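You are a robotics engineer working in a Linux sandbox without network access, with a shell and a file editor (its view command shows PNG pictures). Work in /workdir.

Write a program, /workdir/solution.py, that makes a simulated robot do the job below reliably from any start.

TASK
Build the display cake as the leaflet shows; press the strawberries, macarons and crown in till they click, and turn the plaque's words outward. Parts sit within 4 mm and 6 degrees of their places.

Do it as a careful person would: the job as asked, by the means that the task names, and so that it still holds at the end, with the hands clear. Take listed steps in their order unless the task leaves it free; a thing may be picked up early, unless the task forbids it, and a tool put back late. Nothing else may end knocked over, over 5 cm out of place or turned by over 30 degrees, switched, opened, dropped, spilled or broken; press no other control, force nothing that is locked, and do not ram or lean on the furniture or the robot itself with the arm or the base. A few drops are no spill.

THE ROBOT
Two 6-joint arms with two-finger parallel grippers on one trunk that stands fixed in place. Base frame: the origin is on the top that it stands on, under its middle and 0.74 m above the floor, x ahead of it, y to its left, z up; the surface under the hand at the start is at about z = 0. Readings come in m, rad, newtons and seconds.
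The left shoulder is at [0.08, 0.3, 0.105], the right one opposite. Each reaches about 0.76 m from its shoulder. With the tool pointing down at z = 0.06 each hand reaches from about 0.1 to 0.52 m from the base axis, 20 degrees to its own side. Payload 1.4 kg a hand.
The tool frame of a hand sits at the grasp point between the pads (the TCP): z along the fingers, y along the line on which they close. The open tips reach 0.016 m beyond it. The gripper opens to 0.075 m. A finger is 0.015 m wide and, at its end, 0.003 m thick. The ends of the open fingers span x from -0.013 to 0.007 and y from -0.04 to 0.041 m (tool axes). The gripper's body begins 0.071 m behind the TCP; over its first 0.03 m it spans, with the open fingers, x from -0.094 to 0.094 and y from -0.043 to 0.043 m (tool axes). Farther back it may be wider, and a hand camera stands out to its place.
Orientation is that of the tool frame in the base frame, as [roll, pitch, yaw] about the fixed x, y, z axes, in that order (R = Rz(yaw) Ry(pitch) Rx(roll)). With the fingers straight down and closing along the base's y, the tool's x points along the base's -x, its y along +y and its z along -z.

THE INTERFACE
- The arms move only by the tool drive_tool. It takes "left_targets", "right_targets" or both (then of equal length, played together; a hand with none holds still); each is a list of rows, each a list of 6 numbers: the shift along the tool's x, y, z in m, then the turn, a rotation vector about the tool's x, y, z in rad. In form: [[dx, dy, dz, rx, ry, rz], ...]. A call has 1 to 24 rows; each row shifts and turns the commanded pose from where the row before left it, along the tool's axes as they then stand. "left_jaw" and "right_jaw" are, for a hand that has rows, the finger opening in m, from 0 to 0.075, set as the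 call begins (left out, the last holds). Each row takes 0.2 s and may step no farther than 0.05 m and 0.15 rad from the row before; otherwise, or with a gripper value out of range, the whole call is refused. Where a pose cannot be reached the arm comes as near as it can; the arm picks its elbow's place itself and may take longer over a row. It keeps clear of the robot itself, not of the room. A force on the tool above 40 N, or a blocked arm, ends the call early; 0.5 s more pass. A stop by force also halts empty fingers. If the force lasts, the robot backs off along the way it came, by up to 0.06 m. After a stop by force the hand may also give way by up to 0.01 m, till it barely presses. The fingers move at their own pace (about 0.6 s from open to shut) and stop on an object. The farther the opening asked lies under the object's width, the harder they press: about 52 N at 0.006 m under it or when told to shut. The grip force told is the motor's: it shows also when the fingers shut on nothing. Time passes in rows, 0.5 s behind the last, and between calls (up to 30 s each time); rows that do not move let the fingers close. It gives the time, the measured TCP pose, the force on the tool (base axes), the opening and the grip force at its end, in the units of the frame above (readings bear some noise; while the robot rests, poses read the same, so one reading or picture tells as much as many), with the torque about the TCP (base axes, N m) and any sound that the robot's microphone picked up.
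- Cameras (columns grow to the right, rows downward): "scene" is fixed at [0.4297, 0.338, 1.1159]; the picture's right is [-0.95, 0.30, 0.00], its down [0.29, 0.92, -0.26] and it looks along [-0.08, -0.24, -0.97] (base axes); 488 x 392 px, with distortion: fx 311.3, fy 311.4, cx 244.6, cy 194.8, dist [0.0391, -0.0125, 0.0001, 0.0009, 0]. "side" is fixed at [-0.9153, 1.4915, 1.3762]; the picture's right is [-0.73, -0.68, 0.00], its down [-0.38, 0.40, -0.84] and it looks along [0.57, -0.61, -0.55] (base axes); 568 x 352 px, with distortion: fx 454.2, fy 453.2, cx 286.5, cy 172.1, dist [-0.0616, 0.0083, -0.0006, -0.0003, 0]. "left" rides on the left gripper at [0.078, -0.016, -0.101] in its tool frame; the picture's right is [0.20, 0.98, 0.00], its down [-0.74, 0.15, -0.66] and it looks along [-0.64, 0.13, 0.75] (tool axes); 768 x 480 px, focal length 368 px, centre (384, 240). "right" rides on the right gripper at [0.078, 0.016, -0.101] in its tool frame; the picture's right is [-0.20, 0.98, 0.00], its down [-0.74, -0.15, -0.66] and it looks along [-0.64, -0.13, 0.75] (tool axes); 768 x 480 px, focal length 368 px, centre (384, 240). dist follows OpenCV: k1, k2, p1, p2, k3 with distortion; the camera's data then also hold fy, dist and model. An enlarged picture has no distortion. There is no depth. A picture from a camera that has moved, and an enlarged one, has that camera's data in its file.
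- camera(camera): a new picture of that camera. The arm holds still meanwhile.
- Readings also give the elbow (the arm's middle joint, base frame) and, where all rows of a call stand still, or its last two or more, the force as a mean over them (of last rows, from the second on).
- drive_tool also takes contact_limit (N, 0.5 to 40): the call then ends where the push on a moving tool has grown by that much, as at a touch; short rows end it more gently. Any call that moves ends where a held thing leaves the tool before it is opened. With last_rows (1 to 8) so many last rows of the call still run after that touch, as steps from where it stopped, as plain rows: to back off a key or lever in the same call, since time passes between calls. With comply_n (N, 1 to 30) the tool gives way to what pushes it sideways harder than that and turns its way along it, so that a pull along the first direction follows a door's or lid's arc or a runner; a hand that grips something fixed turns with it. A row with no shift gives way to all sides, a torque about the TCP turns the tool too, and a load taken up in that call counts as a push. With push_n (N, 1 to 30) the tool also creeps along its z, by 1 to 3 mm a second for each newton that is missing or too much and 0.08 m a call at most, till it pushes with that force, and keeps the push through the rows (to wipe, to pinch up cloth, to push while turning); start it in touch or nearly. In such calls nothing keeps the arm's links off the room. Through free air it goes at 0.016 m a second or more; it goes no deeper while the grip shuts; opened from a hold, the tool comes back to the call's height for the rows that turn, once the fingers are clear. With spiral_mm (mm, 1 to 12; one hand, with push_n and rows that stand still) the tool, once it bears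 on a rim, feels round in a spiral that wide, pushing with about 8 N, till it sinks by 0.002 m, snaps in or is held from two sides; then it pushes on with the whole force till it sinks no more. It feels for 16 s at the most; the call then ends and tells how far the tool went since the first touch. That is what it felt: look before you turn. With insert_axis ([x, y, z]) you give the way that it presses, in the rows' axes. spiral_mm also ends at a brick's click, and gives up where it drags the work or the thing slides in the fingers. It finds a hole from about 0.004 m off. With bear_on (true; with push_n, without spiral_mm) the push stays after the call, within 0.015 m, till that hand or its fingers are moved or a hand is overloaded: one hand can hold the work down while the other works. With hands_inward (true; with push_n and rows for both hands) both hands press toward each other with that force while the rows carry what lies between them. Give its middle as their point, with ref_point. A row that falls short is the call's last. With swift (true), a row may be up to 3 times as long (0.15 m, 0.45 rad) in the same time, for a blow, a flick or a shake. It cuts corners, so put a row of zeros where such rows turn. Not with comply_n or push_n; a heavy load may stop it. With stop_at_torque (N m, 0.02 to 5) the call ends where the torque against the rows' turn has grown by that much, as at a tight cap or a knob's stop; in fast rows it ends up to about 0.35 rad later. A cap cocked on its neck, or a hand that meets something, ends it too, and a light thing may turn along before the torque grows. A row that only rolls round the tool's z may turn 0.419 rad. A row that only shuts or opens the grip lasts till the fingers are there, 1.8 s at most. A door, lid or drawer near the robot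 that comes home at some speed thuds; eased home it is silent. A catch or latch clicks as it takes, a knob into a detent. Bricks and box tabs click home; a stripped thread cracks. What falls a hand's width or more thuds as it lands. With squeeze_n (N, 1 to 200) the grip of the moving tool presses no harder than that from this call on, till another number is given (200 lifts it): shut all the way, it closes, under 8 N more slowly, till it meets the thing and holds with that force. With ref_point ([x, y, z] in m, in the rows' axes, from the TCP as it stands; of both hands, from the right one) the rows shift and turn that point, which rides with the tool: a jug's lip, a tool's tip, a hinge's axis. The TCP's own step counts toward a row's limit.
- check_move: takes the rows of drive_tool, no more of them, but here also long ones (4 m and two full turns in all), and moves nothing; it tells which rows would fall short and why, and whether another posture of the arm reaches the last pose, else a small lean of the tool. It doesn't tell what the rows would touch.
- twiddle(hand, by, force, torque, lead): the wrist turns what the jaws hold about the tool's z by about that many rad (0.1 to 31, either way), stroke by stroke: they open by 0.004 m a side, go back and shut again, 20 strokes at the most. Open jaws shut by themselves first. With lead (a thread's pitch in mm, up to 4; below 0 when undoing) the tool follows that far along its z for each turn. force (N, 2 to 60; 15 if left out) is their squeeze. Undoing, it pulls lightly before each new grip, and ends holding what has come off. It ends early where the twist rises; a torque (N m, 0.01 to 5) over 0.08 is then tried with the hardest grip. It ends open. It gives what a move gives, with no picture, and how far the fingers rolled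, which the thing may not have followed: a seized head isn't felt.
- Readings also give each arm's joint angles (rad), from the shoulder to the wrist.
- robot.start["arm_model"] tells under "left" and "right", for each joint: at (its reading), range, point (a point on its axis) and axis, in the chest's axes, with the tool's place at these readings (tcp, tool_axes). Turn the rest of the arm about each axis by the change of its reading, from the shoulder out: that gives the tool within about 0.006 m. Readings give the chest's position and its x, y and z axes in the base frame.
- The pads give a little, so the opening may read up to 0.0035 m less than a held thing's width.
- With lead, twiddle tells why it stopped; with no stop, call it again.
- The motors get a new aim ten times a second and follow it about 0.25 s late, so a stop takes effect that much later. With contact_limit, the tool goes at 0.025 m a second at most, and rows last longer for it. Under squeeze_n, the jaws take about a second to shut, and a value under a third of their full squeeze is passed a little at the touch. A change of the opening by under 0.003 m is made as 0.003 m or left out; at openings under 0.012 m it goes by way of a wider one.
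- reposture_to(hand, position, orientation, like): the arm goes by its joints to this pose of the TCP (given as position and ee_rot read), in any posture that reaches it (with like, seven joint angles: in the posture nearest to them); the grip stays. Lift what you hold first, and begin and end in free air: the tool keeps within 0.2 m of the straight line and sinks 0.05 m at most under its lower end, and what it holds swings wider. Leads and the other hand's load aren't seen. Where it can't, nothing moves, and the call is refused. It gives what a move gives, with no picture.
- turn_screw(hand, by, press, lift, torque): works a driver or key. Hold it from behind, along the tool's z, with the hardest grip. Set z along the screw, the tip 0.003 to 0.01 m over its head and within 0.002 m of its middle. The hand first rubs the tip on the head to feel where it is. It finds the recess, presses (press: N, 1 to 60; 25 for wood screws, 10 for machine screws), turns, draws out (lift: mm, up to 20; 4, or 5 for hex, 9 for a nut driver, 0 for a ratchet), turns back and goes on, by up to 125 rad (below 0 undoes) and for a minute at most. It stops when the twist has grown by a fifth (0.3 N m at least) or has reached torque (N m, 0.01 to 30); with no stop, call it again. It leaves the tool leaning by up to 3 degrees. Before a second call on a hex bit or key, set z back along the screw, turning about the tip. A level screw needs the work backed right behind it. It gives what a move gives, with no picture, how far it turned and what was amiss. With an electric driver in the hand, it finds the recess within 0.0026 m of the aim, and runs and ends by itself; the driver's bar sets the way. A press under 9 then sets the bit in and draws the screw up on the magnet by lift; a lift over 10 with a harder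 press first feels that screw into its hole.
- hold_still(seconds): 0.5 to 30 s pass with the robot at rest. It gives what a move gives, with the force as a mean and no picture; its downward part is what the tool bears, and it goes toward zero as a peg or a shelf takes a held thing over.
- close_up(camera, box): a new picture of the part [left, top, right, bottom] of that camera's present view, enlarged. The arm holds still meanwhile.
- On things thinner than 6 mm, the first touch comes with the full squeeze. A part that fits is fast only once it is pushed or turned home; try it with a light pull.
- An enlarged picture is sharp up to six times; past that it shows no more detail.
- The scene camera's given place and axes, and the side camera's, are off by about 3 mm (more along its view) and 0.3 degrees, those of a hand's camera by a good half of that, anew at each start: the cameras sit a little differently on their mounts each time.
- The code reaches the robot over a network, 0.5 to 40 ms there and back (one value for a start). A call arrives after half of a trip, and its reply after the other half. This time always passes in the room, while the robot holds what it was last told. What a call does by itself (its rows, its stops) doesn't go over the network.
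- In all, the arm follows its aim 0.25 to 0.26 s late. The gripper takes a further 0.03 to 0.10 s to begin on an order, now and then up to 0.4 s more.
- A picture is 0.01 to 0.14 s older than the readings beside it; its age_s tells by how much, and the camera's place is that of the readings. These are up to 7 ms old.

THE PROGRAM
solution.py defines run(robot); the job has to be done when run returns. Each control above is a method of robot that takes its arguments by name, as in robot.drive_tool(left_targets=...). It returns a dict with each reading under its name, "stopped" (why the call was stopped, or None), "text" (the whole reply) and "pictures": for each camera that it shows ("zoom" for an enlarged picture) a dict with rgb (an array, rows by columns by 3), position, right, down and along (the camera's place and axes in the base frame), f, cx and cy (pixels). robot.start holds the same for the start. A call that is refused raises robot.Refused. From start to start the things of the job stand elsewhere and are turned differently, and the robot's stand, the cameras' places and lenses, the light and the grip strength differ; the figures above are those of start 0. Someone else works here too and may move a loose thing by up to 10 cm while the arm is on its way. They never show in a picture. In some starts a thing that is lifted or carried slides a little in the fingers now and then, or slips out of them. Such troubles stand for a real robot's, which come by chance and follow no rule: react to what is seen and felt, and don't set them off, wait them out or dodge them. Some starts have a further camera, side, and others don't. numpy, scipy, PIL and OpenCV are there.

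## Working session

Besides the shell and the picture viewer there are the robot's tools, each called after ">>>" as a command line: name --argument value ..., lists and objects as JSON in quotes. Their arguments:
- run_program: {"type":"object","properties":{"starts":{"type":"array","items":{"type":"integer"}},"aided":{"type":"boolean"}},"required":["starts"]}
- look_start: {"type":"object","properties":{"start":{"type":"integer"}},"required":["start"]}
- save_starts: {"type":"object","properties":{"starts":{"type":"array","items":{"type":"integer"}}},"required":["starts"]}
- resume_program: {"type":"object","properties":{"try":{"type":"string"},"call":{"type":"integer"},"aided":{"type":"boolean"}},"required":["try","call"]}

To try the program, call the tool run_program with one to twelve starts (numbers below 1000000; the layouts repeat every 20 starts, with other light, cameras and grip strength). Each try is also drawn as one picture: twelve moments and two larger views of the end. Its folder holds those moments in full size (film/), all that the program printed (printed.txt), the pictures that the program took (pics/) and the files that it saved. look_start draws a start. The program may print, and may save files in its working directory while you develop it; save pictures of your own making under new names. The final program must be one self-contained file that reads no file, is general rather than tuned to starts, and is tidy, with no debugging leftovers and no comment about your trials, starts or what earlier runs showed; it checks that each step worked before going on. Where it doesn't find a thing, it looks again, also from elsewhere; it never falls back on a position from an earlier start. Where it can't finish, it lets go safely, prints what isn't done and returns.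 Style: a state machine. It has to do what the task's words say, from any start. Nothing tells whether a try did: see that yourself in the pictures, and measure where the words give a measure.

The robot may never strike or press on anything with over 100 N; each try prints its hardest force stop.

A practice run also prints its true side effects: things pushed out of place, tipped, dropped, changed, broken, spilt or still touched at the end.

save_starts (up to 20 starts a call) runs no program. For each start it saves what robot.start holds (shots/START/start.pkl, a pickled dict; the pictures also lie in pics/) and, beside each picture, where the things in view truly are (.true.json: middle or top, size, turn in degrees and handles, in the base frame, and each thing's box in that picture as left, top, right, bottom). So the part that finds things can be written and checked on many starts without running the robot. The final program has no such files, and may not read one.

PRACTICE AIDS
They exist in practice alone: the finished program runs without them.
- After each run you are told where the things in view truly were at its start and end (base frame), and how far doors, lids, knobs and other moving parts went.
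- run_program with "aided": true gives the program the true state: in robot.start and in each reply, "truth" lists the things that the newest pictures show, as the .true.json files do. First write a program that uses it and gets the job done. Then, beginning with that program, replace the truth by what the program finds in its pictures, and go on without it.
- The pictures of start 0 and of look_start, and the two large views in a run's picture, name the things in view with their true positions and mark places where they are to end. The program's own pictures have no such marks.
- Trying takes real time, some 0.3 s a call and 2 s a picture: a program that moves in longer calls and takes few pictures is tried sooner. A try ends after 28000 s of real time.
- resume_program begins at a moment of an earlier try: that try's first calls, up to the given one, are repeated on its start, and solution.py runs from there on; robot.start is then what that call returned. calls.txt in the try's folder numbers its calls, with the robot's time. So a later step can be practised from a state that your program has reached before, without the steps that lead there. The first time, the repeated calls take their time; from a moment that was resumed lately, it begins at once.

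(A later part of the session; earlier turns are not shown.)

```bash
cd /workdir && cat src/h_job.py
```

```text
# ---------------------------------------------------------------- the job

State = enum.Enum("State", "SURVEY CALIBRATE CHOOSE SEARCH READ PICK INSPECT HAND_OVER PLACE CHECK PRESS SET_DOWN "
                           "RECOVER REVIEW FINISH DONE")
PLANNED = (State.PICK, State.HAND_OVER, State.PLACE, State.PRESS, State.SET_DOWN)

PRESS_FORCES = (8, 13, 18, 23, 28, 32)
PROBES = np.vstack([np.zeros((2, 3)), ring(0.0025, 4, 0.4), ring(0.0045, 6)])
EMPTY_WIDTH = 0.0015
MOST_TROUBLES, MOST_ATTEMPTS = 40, 10


class Job:
    """The state machine. Each state is a method that returns the next state; a Trouble leads to RECOVER."""

    def __init__(self, robot):
        self.body, self.world = Body(robot), World()
        self.eyes, self.planner = Eyes(self.body, self.world), Planner(self.body, self.world)
        self.arms = list(self.body.arms.values())
        self.arm, self.plan, self.seat, self.prospects, self.step = None, None, None, None, None
        self.troubles, self.searches, self.handovers, self.presses = 0, 0, 0, 0

    def run(self):
        state = State.SURVEY
        while state is not State.DONE:
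            try:
                state = getattr(self, state.name.lower())()
            except (Trouble, self.body.robot.Refused) as trouble:
                print(f"{state.name.lower()}: {trouble}")
                self.troubles += 1
                if state in PLANNED and self.plan:
                    self.plan.arm.setbacks.append(self.plan.arm.joints(self.plan.tool))
                if self.troubles < MOST_TROUBLES and state is not State.FINISH:
                    state = State.RECOVER
                else:
                    self.troubles = max(self.troubles, MOST_TROUBLES)
                    state = State.FINISH if self.troubles < MOST_TROUBLES + 4 else State.DONE
        self.report()

    # ---- helpers

    def open_seats(self):
        """The unfinished seats of the leaflet's present step."""
        seats = [seat for seat in self.world.seats if not seat.done and not seat.given_up]
        return [seat for seat in seats if seat.kind is seats[0].kind]

    def empty_seats(self, kind):
        return [seat for seat in self.world.seats if seat.kind is kind and seat.part is None and not seat.given_up]

    def give_up(self, seats):
        """Leave seats unfinished, and with them those that rest on them."""
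        above = {PILLAR: (TIER, CROWN, CANDLE), TIER: (CROWN, CANDLE)}.get(seats[0].kind, ())
        for seat in self.world.seats:
            seat.given_up = seat.given_up or seat in seats or seat.kind in above

    def go(self, arm, q, jaw=None):
        """Move an arm through free air to a joint vector."""
        space = Space(arm, self.world.solids(), max(arm.width, jaw or 0), arm.load(), self.body.other(arm))
        route = space.route(arm.q, q) or space.route(arm.q, q, 0.008)
        if route is None or space.gaps(q) < -0.004:
            raise Trouble(f"no free way for the {arm.hand} arm")
        self.body.travel(arm, route, jaw)

    def hover(self, arm, tool, jaw=None, height=HOVER):
        self.eyes.make_way(arm)
        self.go(arm, arm.joints(shifted(tool, UP * height)), jaw)

    def take(self, arm, part, plan):
        """Shut the jaws on a part, and check by their opening that they have it."""
        self.body.grip(arm, 0.0)
        if not max(plan.width - 0.0075, EMPTY_WIDTH) < arm.width < plan.width + 0.004:
            self.body.grip(arm, plan.width + JAW_SLACK)
            raise Trouble(f"the {arm.hand} fingers missed the {part.kind.name}")
        arm.part, arm.hold, part.holder, self.arm = part, plan.hold, arm, arm

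    def release(self, arm):
        """Open the jaws and draw the hand back."""
        self.body.grip(arm, arm.width + 0.002 + JAW_SLACK)
        if arm.part.holder is arm:
            arm.part.holder = None
        arm.part = None
        self.body.withdraw(arm)

    def look_at_hold(self, arm):
        if arm.width < EMPTY_WIDTH:
            raise Trouble(f"the {arm.part.kind.name} has left the fingers")
        sighting = self.eyes.part_in_hand(arm, arm)
        if sighting:
            arm.hold = sighting.pose

    def lower(self, arm, tool, kind):
        """Lower a held part gently towards a tool pose. Returns whether it went into the hole."""
        body, clicks = self.body, self.body.clicks
        body.line(arm, shifted(tool, UP * (kind.entry + 0.004)))
        body.settle(arm, shifted(tool, UP * (kind.entry + 0.003)), 0.0005, 4)
        body.touch(arm)
        body.line(arm, shifted(tool, -UP * 0.002), 0.005)
        deepest = body.bear_down(arm, arm.hold[:3, 3], (4.0 if kind.clicks or kind is TIER else 2.0,))
        return deepest[2, 3] - tool[2, 3] < kind.entry - 0.0045 or (kind.clicks and body.clicks > clicks)

    def look_further(self, kind, stage):
        """Look for a part: from above, from the side, then from close by."""
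        if stage % 3 == 0:
            self.eyes.survey(behind=True)
        elif stage % 3 == 1 and "side" in self.eyes.poses:
            self.eyes.survey("side")
        elif stage % 3 == 2 and self.world.missing(kind):
            self.eyes.sweep(kind)

    # ---- states

    def survey(self):
        self.eyes.first_survey()
        return State.CALIBRATE

    def calibrate(self):
        """Learn each arm's errors, then account for every part, so that none stands unseen in the arms' way."""
        arm = next((arm for arm in self.arms if not arm.calibrated), None)
        if arm:
            self.eyes.make_way(arm)
            self.eyes.calibrate(arm)
            if not arm.calibrated:
                raise Trouble("the cake was moved")
            return State.CALIBRATE
        for kind, stage in itertools.product(KINDS, range(3)):
            if self.world.missing(kind) and self.step is None:
                self.look_further(kind, stage)
        return State.CHOOSE

    def choose(self):
        seats = self.open_seats()
        step, self.step = self.step, seats[0].kind if seats else State.FINISH
        if step not in (None, self.step):
            return State.REVIEW
        if not seats:
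            return State.FINISH
        self.seat = next((seat for seat in seats if seat.part), None)
        if self.seat:
            return State.PRESS
        parts = [part for part in self.world.parts if part.kind is self.step and part.loose and part.failures < MOST_ATTEMPTS]
        if parts and not parts[0].words_known:
            self.plan = Plan(part=parts[0])
            return State.READ
        self.prospects = self.planner.prospects(self.step, seats)
        for least in (0.0015, -0.003):
            self.plan = best_of(self.planner.pick(part, arm, self.prospects, least) for part in parts for arm in self.arms)
            if self.plan:
                return State.PICK
        return State.SEARCH

    def search(self):
        """Look again for a part that is missing or can't be reached."""
        self.searches += 1
        if self.searches > 6:
            self.give_up(self.open_seats())
            self.searches = 0
        else:
            self.look_further(self.step, self.searches - 1)
        return State.CHOOSE

    def read(self):
        """Find out on which face of the plaque its words are."""
        part = self.plan.part
        part.failures += 1
        outward = self.eyes.read_words(part)
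        if outward is None:
            self.world.forget(part)
        else:
            part.pose, part.words_known = part.pose @ frame(rot(2, 0.0 if outward else np.pi)), True
        return State.CHOOSE

    def pick(self):
        plan, body = self.plan, self.body
        arm, part = plan.arm, plan.part
        part.failures += 1
        for _ in range(3):
            self.hover(arm, plan.tool, plan.width + JAW_SLACK + 0.012)
            if not self.eyes.part_from_hand(arm, part):
                self.world.forget(part)
                raise Trouble(f"the {part.kind.name} isn't where it was")
            plan = self.plan = self.planner.pick(part, arm, self.prospects, plan.least, turn_cost=4.0)
            if not plan:
                return State.CHOOSE
            away = difference(shifted(plan.tool, UP * HOVER), arm.tool)
            if np.linalg.norm(away[:3]) < 0.015 and np.linalg.norm(away[3:]) < 0.3:
                break
        else:
            self.hover(arm, plan.tool)
        arm.retreat = shifted(plan.tool, UP * HOVER)
        body.line(arm, shifted(plan.tool, UP * 0.035), jaw=plan.width + JAW_SLACK)
        body.line(arm, plan.tool)
        body.settle(arm, plan.tool, 0.001, 2)
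        self.take(arm, part, plan)
        body.withdraw(arm)
        self.handovers = 0
        return State.INSPECT

    def inspect(self):
        """See how the part lies in the fingers, and decide how to go on with it."""
        arm, part = self.arm, self.arm.part
        self.look_at_hold(arm)
        seats = self.empty_seats(part.kind)
        if not seats or part.failures >= MOST_ATTEMPTS:
            return State.SET_DOWN
        self.plan = self.planner.place(arm, seats)
        if self.plan.merit < -HANDOVER_COST - 4 and self.handovers < 3 and part.kind is not TIER:
            handover = self.planner.handover(arm, seats)
            if handover.merit - HANDOVER_COST + 2 > self.plan.merit:
                self.plan = handover
                return State.HAND_OVER
        if self.plan.merit < -REGRIP_COST and part.failures > 3:
            self.plan = self.planner.place(arm, seats, -0.001)
        elif self.plan.merit < -REGRIP_COST:
            return State.SET_DOWN
        if not self.plan:
            return State.SET_DOWN
        self.seat = seats[self.plan.index]
        return State.PLACE

    def hand_over(self):
        plan, body, giver = self.plan, self.body, self.arm
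        taker, part, back = plan.arm, giver.part, frame(p=-STANDOFF * UP)
        self.handovers += 1
        self.eyes.make_way(giver)
        self.go(giver, plan.stand)
        self.go(taker, taker.joints(plan.tool @ back), plan.width + JAW_SLACK + 0.012)
        sighting = self.eyes.part_in_hand(taker, giver)
        if not sighting:
            raise Trouble(f"the {taker.hand} camera doesn't find the {part.kind.name} in the other hand")
        pose = taker.tool @ sighting.pose
        if plan.hold[:3, 2] @ sighting.pose[:3, 2] < 0 and part.kind.reversible:
            pose = flipped(part.kind, pose)
        tool = nearest_tool(part.kind, pose, plan.hold, plan.tool)
        taker.retreat = tool @ back
        body.line(taker, tool @ frame(p=-0.035 * UP), jaw=plan.width + JAW_SLACK)
        body.line(taker, tool)
        body.settle(taker, tool, 0.001, 2)
        self.take(taker, part, plan)
        taker.retreat, giver.retreat, giver.touching = None, giver.tool_at(giver.aim) @ back, True
        self.release(giver)
        return State.INSPECT

    def place(self):
        """Carry the part to its seat, line it up by eye, feel that it goes in, and press it home if it should click."""
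        arm, seat, body, tool = self.arm, self.seat, self.body, self.plan.tool
        part, kind, clicks = arm.part, seat.kind, body.clicks
        part.failures += 1
        arm.hold = self.plan.hold
        self.hover(arm, tool)
        for probe in PROBES:
            target = self.eyes.seat_from_hand(arm, seat)
            self.look_at_hold(arm)
            before, tool = tool, nearest_tool(kind, target, arm.hold, tool)
            if np.linalg.norm(difference(tool, before)[3:]) > 0.3:
                body.withdraw(arm)
                return State.INSPECT
            arm.retreat, seat.tried = shifted(tool, UP * HOVER), True
            body.line(arm, shifted(tool, UP * (kind.entry + 0.02)))
            if self.lower(arm, shifted(tool, probe), kind):
                break
            body.line(arm, shifted(tool, UP * (kind.entry + 0.02)))
            arm.touching = False
        else:
            raise Trouble(f"the {kind.name} doesn't go into its seat")
        if kind.clicks and body.clicks == clicks:
            body.bear_down(arm, arm.hold[:3, 3], PRESS_FORCES)
        self.world.fill(seat, part)
        seat.clicked, self.presses, self.searches = body.clicks > clicks, 0, 0
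        body.line(arm, arm.tool)
        self.release(arm)
        return State.CHOOSE if kind.clicks and seat.clicked else State.CHECK

    def check(self):
        if not self.eyes.part_in_seat(self.arm, self.seat):
            self.world.forget(self.seat.part)
            raise Trouble(f"the {self.seat.kind.name} isn't in its seat")
        return State.CHOOSE

    def press(self):
        """Press a part that hasn't clicked yet with the shut fingertips."""
        seat, body, clicks = self.seat, self.body, self.body.clicks
        self.presses += 1
        plan = self.plan = best_of(self.planner.press(arm, seat) for arm in self.arms)
        if not plan or self.presses > 3:
            self.give_up([seat])
            return State.CHOOSE
        arm = self.arm = plan.arm
        self.hover(arm, plan.tool, 0.03, 0.025)
        tool = shifted(plan.tool, (self.eyes.seat_from_hand(arm, seat) - seat.part.pose)[:3, 3])
        arm.retreat = shifted(tool, UP * 0.025)
        body.grip(arm, 0.0)
        body.settle(arm, shifted(tool, UP * 0.012), 0.0007)
        body.touch(arm)
        body.line(arm, tool, 0.005)
        body.bear_down(arm, plan.point, PRESS_FORCES)
        seat.clicked = body.clicks > clicks
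        body.withdraw(arm)
        body.grip(arm, FULL_OPENING)
        return State.CHOOSE if seat.clicked else State.CHECK

    def set_down(self):
        arm, body = self.arm, self.body
        plan = self.plan = self.planner.set_down(arm, self.prospects)
        if not plan:
            raise Trouble(f"no place to set the {arm.part.kind.name} down")
        self.hover(arm, plan.tool)
        arm.retreat = shifted(plan.tool, UP * HOVER)
        body.settle(arm, shifted(plan.tool, UP * 0.006))
        body.touch(arm)
        body.line(arm, shifted(plan.tool, -UP * 0.002))
        arm.part.pose = plan.pose
        self.release(arm)
        return State.CHOOSE

    def recover(self):
        """Get the hands into free air, find out what they still hold, and look at the table again."""
        if not self.world.parts:
            return State.SURVEY
        self.clear_hands()
        self.arm = next((arm for arm in self.arms if arm.part), None)
        if not self.arm and self.step:
            return State.REVIEW
        self.eyes.survey()
        return State.INSPECT if self.arm else State.CALIBRATE

    def clear_hands(self):
        for arm in self.arms:
            if arm.part and arm.part.seat:
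                self.release(arm)
            elif arm.part:
                self.body.grip(arm, 0.0)
                if arm.width < EMPTY_WIDTH:
                    self.world.forget(arm.part)
                    arm.part = None
                    self.body.grip(arm, 0.02)
            self.body.withdraw(arm)

    def review(self):
        """After each of the leaflet's steps, see that what stands loose in its seat is still there."""
        view = self.eyes.survey()
        for seat in self.world.seats:
            if seat.part and not seat.clicked and self.world.contradicts(view, seat.part):
                self.seat, self.arm = seat, None
                self.check()
        return State.CHOOSE

    def finish(self):
        self.clear_hands()
        for self.arm in self.arms:
            if self.arm.part:
                self.set_down()
        if self.world.parts:
            self.eyes.park(self.arms, self.eyes.table_points())
        return State.DONE

    def report(self):
        undone = [seat.kind.name + (" (not clicked home)" if seat.part else "") for seat in self.world.seats if not seat.done]
        print("Not done: " + ", ".join(undone) if undone else "The cake is built.")


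def run(robot):
    Job(robot).run()
```

```bash
cd /workdir && cat src/g_looking.py
```

```text
# ---------------------------------------------------------------- looking

AREAS = {"left": ((-250, 140), (110, 530)), "right": ((-200, 290), (-530, -110)), "middle": ((-200, 125), (-150, 150))}
HOME_AREA = {STRAWBERRY: "left", MACARON: "left", CROWN: "left", PLAQUE: "left", PILLAR: "right", TIER: "right", CANDLE: "right"}
PARKING = np.array(list(itertools.product(np.arange(-0.4, 2.1, 0.4), (-0.9, -0.3, 0.2, 0.7), (0.7, 1.2, 1.7, 1.9), (0.2, 1.0), [0], [0])))


def held_sighting(view, kind, hold, bodies):
    """Find a part between the pads, in a view whose pose is in the tool's frame."""
    pinch = np.array([-0.002, 0, 0.006])
    square = frame(swing(hold[:3, 2], hold[:3, 2] * [1, 0, 1]) @ hold[:3, :3], hold[:3, 3] * [1, 0, 1])
    square = shifted(square, (apply(hold, kind.shape.centre) - apply(square, kind.shape.centre)) * [1, 0, 1])
    poses = [frame(R, pinch - R @ pinch) @ square for R in rot(1, 0.16 * np.arange(-5, 6) / (3 if kind is TIER else 1))]
    return recognise(view, kind, poses, [], bodies, (0.004, 0.0012, 0.004, 0.04, 0.12, 0.04), False, hold)


def stripes_up(view, pose):
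    """A candle's pose, turned end for end if need be so that its plain end is the foot."""
    side = 0.004 * unit(apply(inverse(pose), view.eye) * [1, 1, 0])
    ends = side + np.linspace((0.005, 0.04), (0.017, 0.052), 60, axis=1)[..., None] * UP
    red = np.log(sample(view.rgb, view.project(apply(pose, ends)))[..., 0] + 10)
    foot, top = np.ptp(red - ndimage.median_filter(red, (1, 25)), axis=1)
    return pose @ frame(rot(0, np.pi), 0.057 * UP) if foot > top and pose[2, 2] < 0.9 else pose


class Eyes:
    """Finds the cake and the parts with the cameras, and keeps the world up to date."""

    def __init__(self, body, world):
        self.body, self.world = body, world
        pictures = body.robot.start["pictures"]
        self.poses = {name: camera_pose(pictures[name]) for name in ("scene", "side") if name in pictures}
        self.whites = {name: guess_white(pictures[name]["rgb"]) for name in self.poses}
        self.unseen = np.zeros((0, 3))

    def fixed_view(self, camera, points=None, picture=None):
        """A view of a fixed camera, with the robot's own parts marked as covered."""
        picture = picture or self.body.picture(camera, self.poses[camera], points)
        given = camera_pose(self.body.robot.start["pictures"][camera])
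        view = View(picture, self.poses[camera] @ inverse(given) @ camera_pose(picture), self.whites[camera])
        for arm in self.body.arms.values():
            centres, radii = arm.spheres(arm.q, arm.width, arm.load())
            view.cover(centres, radii + (0.008 if arm.calibrated else 0.016))
            view.cover(arm_base(arm.hand) - np.outer([-0.03, 0.02, 0.07], UP), [0.055] * 3)
        view.cover(np.linspace((0, 0, 0.02), (-0.19, 0, 0.6), 15), np.r_[0.06, 0.05, [0.035] * 13])
        return view

    def area_points(self, area):
        return apply(self.world.station, block(*AREAS[area], (0, 60)) / 1000)

    def find_layout(self, view):
        """Find the station and the cake, coarsely, in a whole view."""
        poses = level_poses(np.arange(0.21, 0.53, 0.008), np.arange(-0.24, 0.241, 0.008), np.arange(-0.34, 0.35, 0.02))
        self.world.station = best_level_pose(poses, station_score(view, frame(p=poses[:, :3, 3].mean(0)), 0.006))
        self.find_cake_coarsely(view)

    def find_cake_coarsely(self, view):
        steps, station = np.arange(-0.15, 0.151, 0.006), self.world.station
        poses = station @ level_poses(steps, steps, np.arange(-0.5, 0.51, 0.05))
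        self.world.move_cake(best_level_pose(poses, cake_score(view, station)))

    def fix_station(self, views):
        for step in (0.0025, 0.001, 0.0004):
            station, steps = self.world.station, np.arange(-8, 9) * step
            scores = [station_score(view, station, max(step, 0.001)) for view in views]
            self.world.station = best_level_pose(station @ level_poses(steps, steps, steps / 0.35),
                                                 lambda poses: sum(score(poses) for score in scores))

    def move_to_any(self, arm, goals, solids=None):
        """Move an arm to the first of some joint vectors to which there is a way. Returns whether there was one."""
        space = Space(arm, solids or self.world.solids(), arm.width, arm.load(), self.body.other(arm))
        for goal in goals:
            route = space.route(arm.q, goal, 0.03)
            if route:
                self.body.travel(arm, route)
                return True
        return False

    def park(self, arms, points, solids=None):
        """Move arms to where they hide the fewest of some points from the scene camera; a loaded one stays low."""
        eye = self.poses["scene"][:3, 3]
        rays, solids = unit(points - eye), solids or self.world.solids()
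        for arm in arms:
            q = PARKING * [SIDE[arm.hand], 1, 1, 1, 1, 1]
            free = Space(arm, solids, FULL_OPENING, arm.load(), self.body.other(arm)).gaps(q, 0.06) > 0.035
            if arm.part:
                places = arm.tool_at(q)[:, :3, 3]
                free &= (places[:, 2] < 0.25) & (self.world.levels(places[:, None] + ring(0.05, 4)) < 0.02).all(1)
            q = np.vstack([arm.q, q[free]])
            centres, radii = arm.spheres(q, arm.width, arm.load())
            along = (centres - eye) @ rays.T
            hidden = np.any(np.sum((centres - eye) ** 2, -1)[..., None] - along ** 2 < (radii[:, None] + 0.015) ** 2, 1)
            cost = hidden.mean(1) + 0.03 * np.linalg.norm((q - arm.q) * JOINT_COST, axis=1)
            self.move_to_any(arm, [q[i] for i in np.argsort(cost)[:4] if cost[i] < cost[0] - 0.005], solids)

    def table_points(self, areas=tuple(AREAS)):
        grids = [np.meshgrid(np.linspace(*AREAS[area][0], 9), np.linspace(*AREAS[area][1], 9), 20.0) for area in areas]
        return apply(self.world.station, np.vstack([np.stack(grid, -1).reshape(-1, 3) for grid in grids]) / 1000)

    def fix_cake(self, camera="scene", anchor=False):
        """Fit the cake in an enlarged view. With anchor the camera's height is corrected too. Returns the view."""
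        world = self.world
        view = self.fixed_view(camera, apply(world.cake, block((-170, 120), (-130, 130), (0, 110)) / 1000))
        others = [(part.kind.shape, part.pose) for part in world.parts if part.seat is not None]
        starts = [world.cake, best_shift(view, CAKE, world.cake, others, 40, np.arange(-0.12, 0.13, 0.04))]
        spread = (0.05, 0.05, 0.01 if anchor else 0.0005, 0.003, 0.003, 0.2)
        for _ in range(2):
            fit = max((fit_pose([view], CAKE, start, others, (8, 5, 3, 2.5), world.cake, spread) for start in starts),
                      key=lambda fit: fit.share)
            white = icing_white(view, fit.pose) if anchor and fit.share > 0.3 else None
            if white is not None:
                view.white = self.whites[camera] = white
            starts = [fit.pose]
        if fit.share < 0.3 or fit.count < 60:
            raise Trouble("the cake doesn't show")
        world.move_cake(fit.pose)
        if anchor:
            correction = world.cake @ inverse(fit.pose)
            self.poses[camera], view.pose = correction @ self.poses[camera], correction @ view.pose
        return view

    def cake_stayed(self):
        """Whether the scene camera shows the cake where it was."""
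        before = self.world.cake
        self.fix_cake()
        off = difference(self.world.cake, before)
        return np.linalg.norm(off[:3]) < 0.003 and abs(off[5]) < 0.02

    def first_survey(self):
        world, arms = self.world, self.body.arms.values()
        self.find_layout(self.fixed_view("scene", picture=self.body.robot.start["pictures"]["scene"]))
        unknown_parts = [slab(world.station, (-260, 300), (-530, 530), (0, 92))]
        self.park(arms, self.table_points(), world.solids() + unknown_parts)
        self.find_layout(self.fixed_view("scene"))
        views = {"middle": self.fix_cake(anchor=True)}
        views.update({area: self.fixed_view("scene", self.area_points(area)) for area in ("left", "right")})
        self.fix_station(views.values())
        world.parts = []
        world.find_in_racks(views.values())
        self.search(views)

    def survey(self, camera="scene", behind=False):
        """With the arms out of the way, look again at the cake and at the loose parts. Returns the view of the cake.

        With behind, the arms move off what they hid in the last survey.
        """
        world = self.world
        self.park(self.body.arms.values(), np.vstack([self.table_points()] + [self.unseen] * 8 * behind))
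        views = {area: self.fixed_view(camera, self.area_points(area)) for area in ("left", "right")}
        if camera == "scene":
            try:
                views["middle"] = self.fix_cake()
            except Trouble:
                self.find_cake_coarsely(self.fixed_view(camera))
                views["middle"] = self.fix_cake()
        else:
            views["middle"] = self.fixed_view(camera, self.area_points("middle"))
        for part in [part for part in world.parts if part.loose]:
            strength = 0.6 if part.kind in (CANDLE, PLAQUE) else 0.3
            if camera == "scene" and any(world.contradicts(view, part, strength) for view in views.values()):
                world.forget(part)
        self.search(views)
        return views["middle"]

    def sweep(self, kind):
        """Look over the table with the hands' cameras till a missing part of a kind is found."""
        missing = self.world.missing(kind)
        for area in sorted(AREAS, key=lambda name: name != HOME_AREA[kind]):
            (x0, x1), (y0, y1) = AREAS[area]
            for x, y in itertools.product(np.linspace(x0, x1, 5)[1::2], np.linspace(y0, y1, 5)[1::2]):
                arm = self.visit(apply(self.world.station, np.array([x, y, 20]) / 1000), UP, (0.26, 0.36))
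                if arm:
                    self.world.find_parts(self.body.hand_view(arm), kind)
                if self.world.missing(kind) < missing:
                    return

    def visit(self, point, toward, distances=(0.16, 0.28), without=None):
        """Bring a hand's camera to where it sees a point, from about a direction or its opposite. Returns that arm."""
        world = self.world
        for arm in sorted(self.body.arms.values(), key=lambda arm: -SIDE[arm.hand] * point[1]):
            q = viewpoints(arm, point, distances)
            q = q[Space(arm, world.solids(), FULL_OPENING).gaps(q, 0.05) > 0.03]
            eyes = (arm.tool_at(q) @ arm.mount)[:, :3, 3]
            facing = np.abs(unit(eyes - point) @ toward)
            for i in np.argsort(np.linalg.norm((q - arm.q) * JOINT_COST, axis=1) - 3 * np.minimum(facing, 0.8))[:12]:
                if facing[i] > 0.4 and not screened(eyes[i], point[None], world.bodies(without))[0]:
                    self.make_way(arm)
                    route = Space(arm, world.solids(), FULL_OPENING, None, self.body.other(arm)).route(arm.q, q[i])
                    if route is not None:
                        self.body.travel(arm, route, FULL_OPENING)
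                        return arm
        return None

    def make_way(self, arm):
        """Send the other arm aside unless it is there."""
        other = self.body.other(arm)
        goals = np.array([aside(other.hand, yaw) for yaw in (1.4, 1.8, 1.0)])
        goals = goals[Space(other, self.world.solids(), FULL_OPENING, other.load(), arm).gaps(goals) > 0.02]
        if not np.any(np.abs(goals - other.q).max(1) < 0.1):
            self.move_to_any(other, goals)

    def search(self, views):
        points = {area: self.table_points([area]) for area in views}
        self.unseen = np.vstack([points[area][~view.shows(view.project(points[area]))] for area, view in views.items()])
        for kind in (TIER, STRAWBERRY, MACARON, CANDLE, PLAQUE, CROWN, PILLAR):
            for area in sorted(views, key=lambda name: name != HOME_AREA[kind]):
                self.world.find_parts(views[area], kind)

    def calibrate(self, arm, count=6):
        """Learn an arm's errors by looking at the cake from unlike postures."""
        world = self.world
        arm.forget_errors()
        q = viewpoints(arm, apply(world.cake, [-0.02, 0, 0.06]), (0.2, 0.33))
        space = Space(arm, world.solids(), FULL_OPENING, None, self.body.other(arm))
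        q = q[space.gaps(q, 0.06) > 0.039]
        visited, whites, misses = [arm.q], [], []
        arm.white = guess_white(self.body.robot.start["pictures"][arm.hand]["rgb"])
        for attempt in range(2 * count):
            if len(arm.sightings) >= count and max(misses) < 3:
                break
            goal = q[np.argmax(cdist(q, visited).min(1))]
            visited.append(goal)
            route = space.route(arm.q, goal, 0.03)
            if route is None:
                continue
            self.body.travel(arm, route, FULL_OPENING)
            view = self.body.hand_view(arm)
            if not whites:
                view.white = guess_white(view.rgb)
            pose = best_shift(view, CAKE, world.cake, (), 60 if len(arm.sightings) < 3 else 20, np.arange(-0.1, 0.11, 0.05))
            for reaches in ((14, 10, 6, 4), (4, 2.5, 2.5)):
                fit = fit_pose([view], CAKE, pose, (), reaches, spread=(0.05,) * 3 + (0.2,) * 3)
                pose, white = fit.pose, icing_white(view, fit.pose) if fit.share > 0.3 else None
                view.white = view.white if white is None else white
            if fit.share > 0.45 and fit.count > 150:
                whites.append(view.white)
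                arm.white = np.median(whites, 0)
                arm.sight(view, fit, world.cake)
                misses = arm.calibrate()
                if len(misses) > 3 and misses.max() > 4:
                    del arm.sightings[misses.argmax()]
                    misses = arm.calibrate()
        if len(arm.sightings) < 4:
            raise Trouble(f"the {arm.hand} camera doesn't find the cake")
        self.park(self.body.arms.values(), self.table_points(["middle"]))
        arm.calibrated = self.cake_stayed()

    def seat_from_hand(self, arm, seat):
        """A seat's pose as this hand's camera sees it now; where that shows too little, as the scene camera does."""
        view, world = self.body.hand_view(arm), self.world
        shape, pose = CAKE, world.cake
        if seat.kind in (CROWN, CANDLE):
            shape, pose = TIER.shape, world.cake @ frame(p=[0, 0, TIER_FOOT / 1000])
        others = [body for body in world.bodies() if body[0] is not shape]
        others += [(arm.part.kind.shape, arm.tool @ arm.hold)] if arm.part else []
        fit = fit_pose([view], shape, pose, others, (9, 6, 4, 2.5), spread=(0.003,) * 3 + (0.005, 0.005, 0.01 if shape is CAKE else 0.03))
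        if fit.share > 0.45 and fit.count > 40:
            return fit.pose @ inverse(pose) @ world.cake @ seat.local
        if not self.cake_stayed():
            raise Trouble("the cake isn't where it was")
        return world.cake @ seat.local

    def part_from_hand(self, arm, part):
        """Look at a loose part from close by, and correct its pose. Returns whether it is there."""
        world, kind = self.world, part.kind
        view = self.body.hand_view(arm, around(part.middle, 1.25 * kind.shape.radius + 0.015))
        poses = [part.pose] + world.resting_near(view, kind, view.project(part.middle))
        sighting = recognise(view, kind, poses, world.ground(), world.bodies(part), resting(kind), True, part.pose)
        if sighting:
            about_face = kind is PLAQUE and sighting.pose[:3, 0] @ part.pose[:3, 0] < 0
            part.pose = world.grounded(view, kind, sighting.pose) @ frame(rot(2, np.pi * about_face))
            if kind is CANDLE:
                part.pose = stripes_up(view, part.pose)
        return bool(sighting)

    def part_in_seat(self, arm, seat):
        """Whether a hand's camera shows the part upright in its seat: from where it is, or else from elsewhere."""
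        part = seat.part
        for toward in (None, unit(part.middle * [1, 1, 0] - self.world.cake[:3, 3] + 0.03 * UP), UP):
            arm = arm if toward is None else self.visit(part.middle, toward, without=part)
            if arm and self.world.in_seat(self.body.hand_view(arm, around(part.middle, part.kind.shape.radius + 0.015)), seat):
                return True
        return False

    def part_in_hand(self, arm, holder):
        """Look with an arm's camera at what it or the other one holds. Returns the sighting, in this arm's tool frame."""
        kind, tool = holder.part.kind, arm.tool
        view = self.body.hand_view(arm, around(apply(holder.tool @ holder.hold, kind.shape.centre), kind.shape.radius + 0.01))
        view.pose = inverse(tool) @ view.pose
        bodies = [(shape, inverse(tool) @ pose) for shape, pose in self.world.bodies()]
        if holder is arm:
            return held_sighting(view, kind, arm.hold, bodies)
        giver = inverse(tool) @ holder.tool
        pose = giver @ holder.hold
        return recognise(view, kind, [pose], [], bodies + hand_bodies(giver, holder.width), (0.004,) * 3 + (0.06,) * 3, False, pose)

    def read_words(self, part):
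        """Look at a face of the plaque. Returns whether its words are on its -x face, or None where it isn't there."""
        arm = self.visit(part.middle, part.pose[:3, 0], without=part)
        if arm is None:
            raise Trouble("no camera gets a view of the plaque's face")
        if not self.part_from_hand(arm, part):
            return None
        view = self.body.hand_view(arm, around(part.middle, 0.04))
        side = np.sign(apply(inverse(part.pose), view.eye)[0])
        y, z = np.meshgrid(np.linspace(-0.02, 0.02, 50), np.linspace(0.013, 0.034, 30))
        face = view.project(apply(part.pose, np.stack([0 * y + 0.003 * side, y, z], -1)))
        brightness = sample(view.rgb, face).mean(-1)
        written = np.mean(brightness > np.percentile(brightness, 30) + 0.25 * view.white.mean()) > 0.06
        return written == (side < 0)
```

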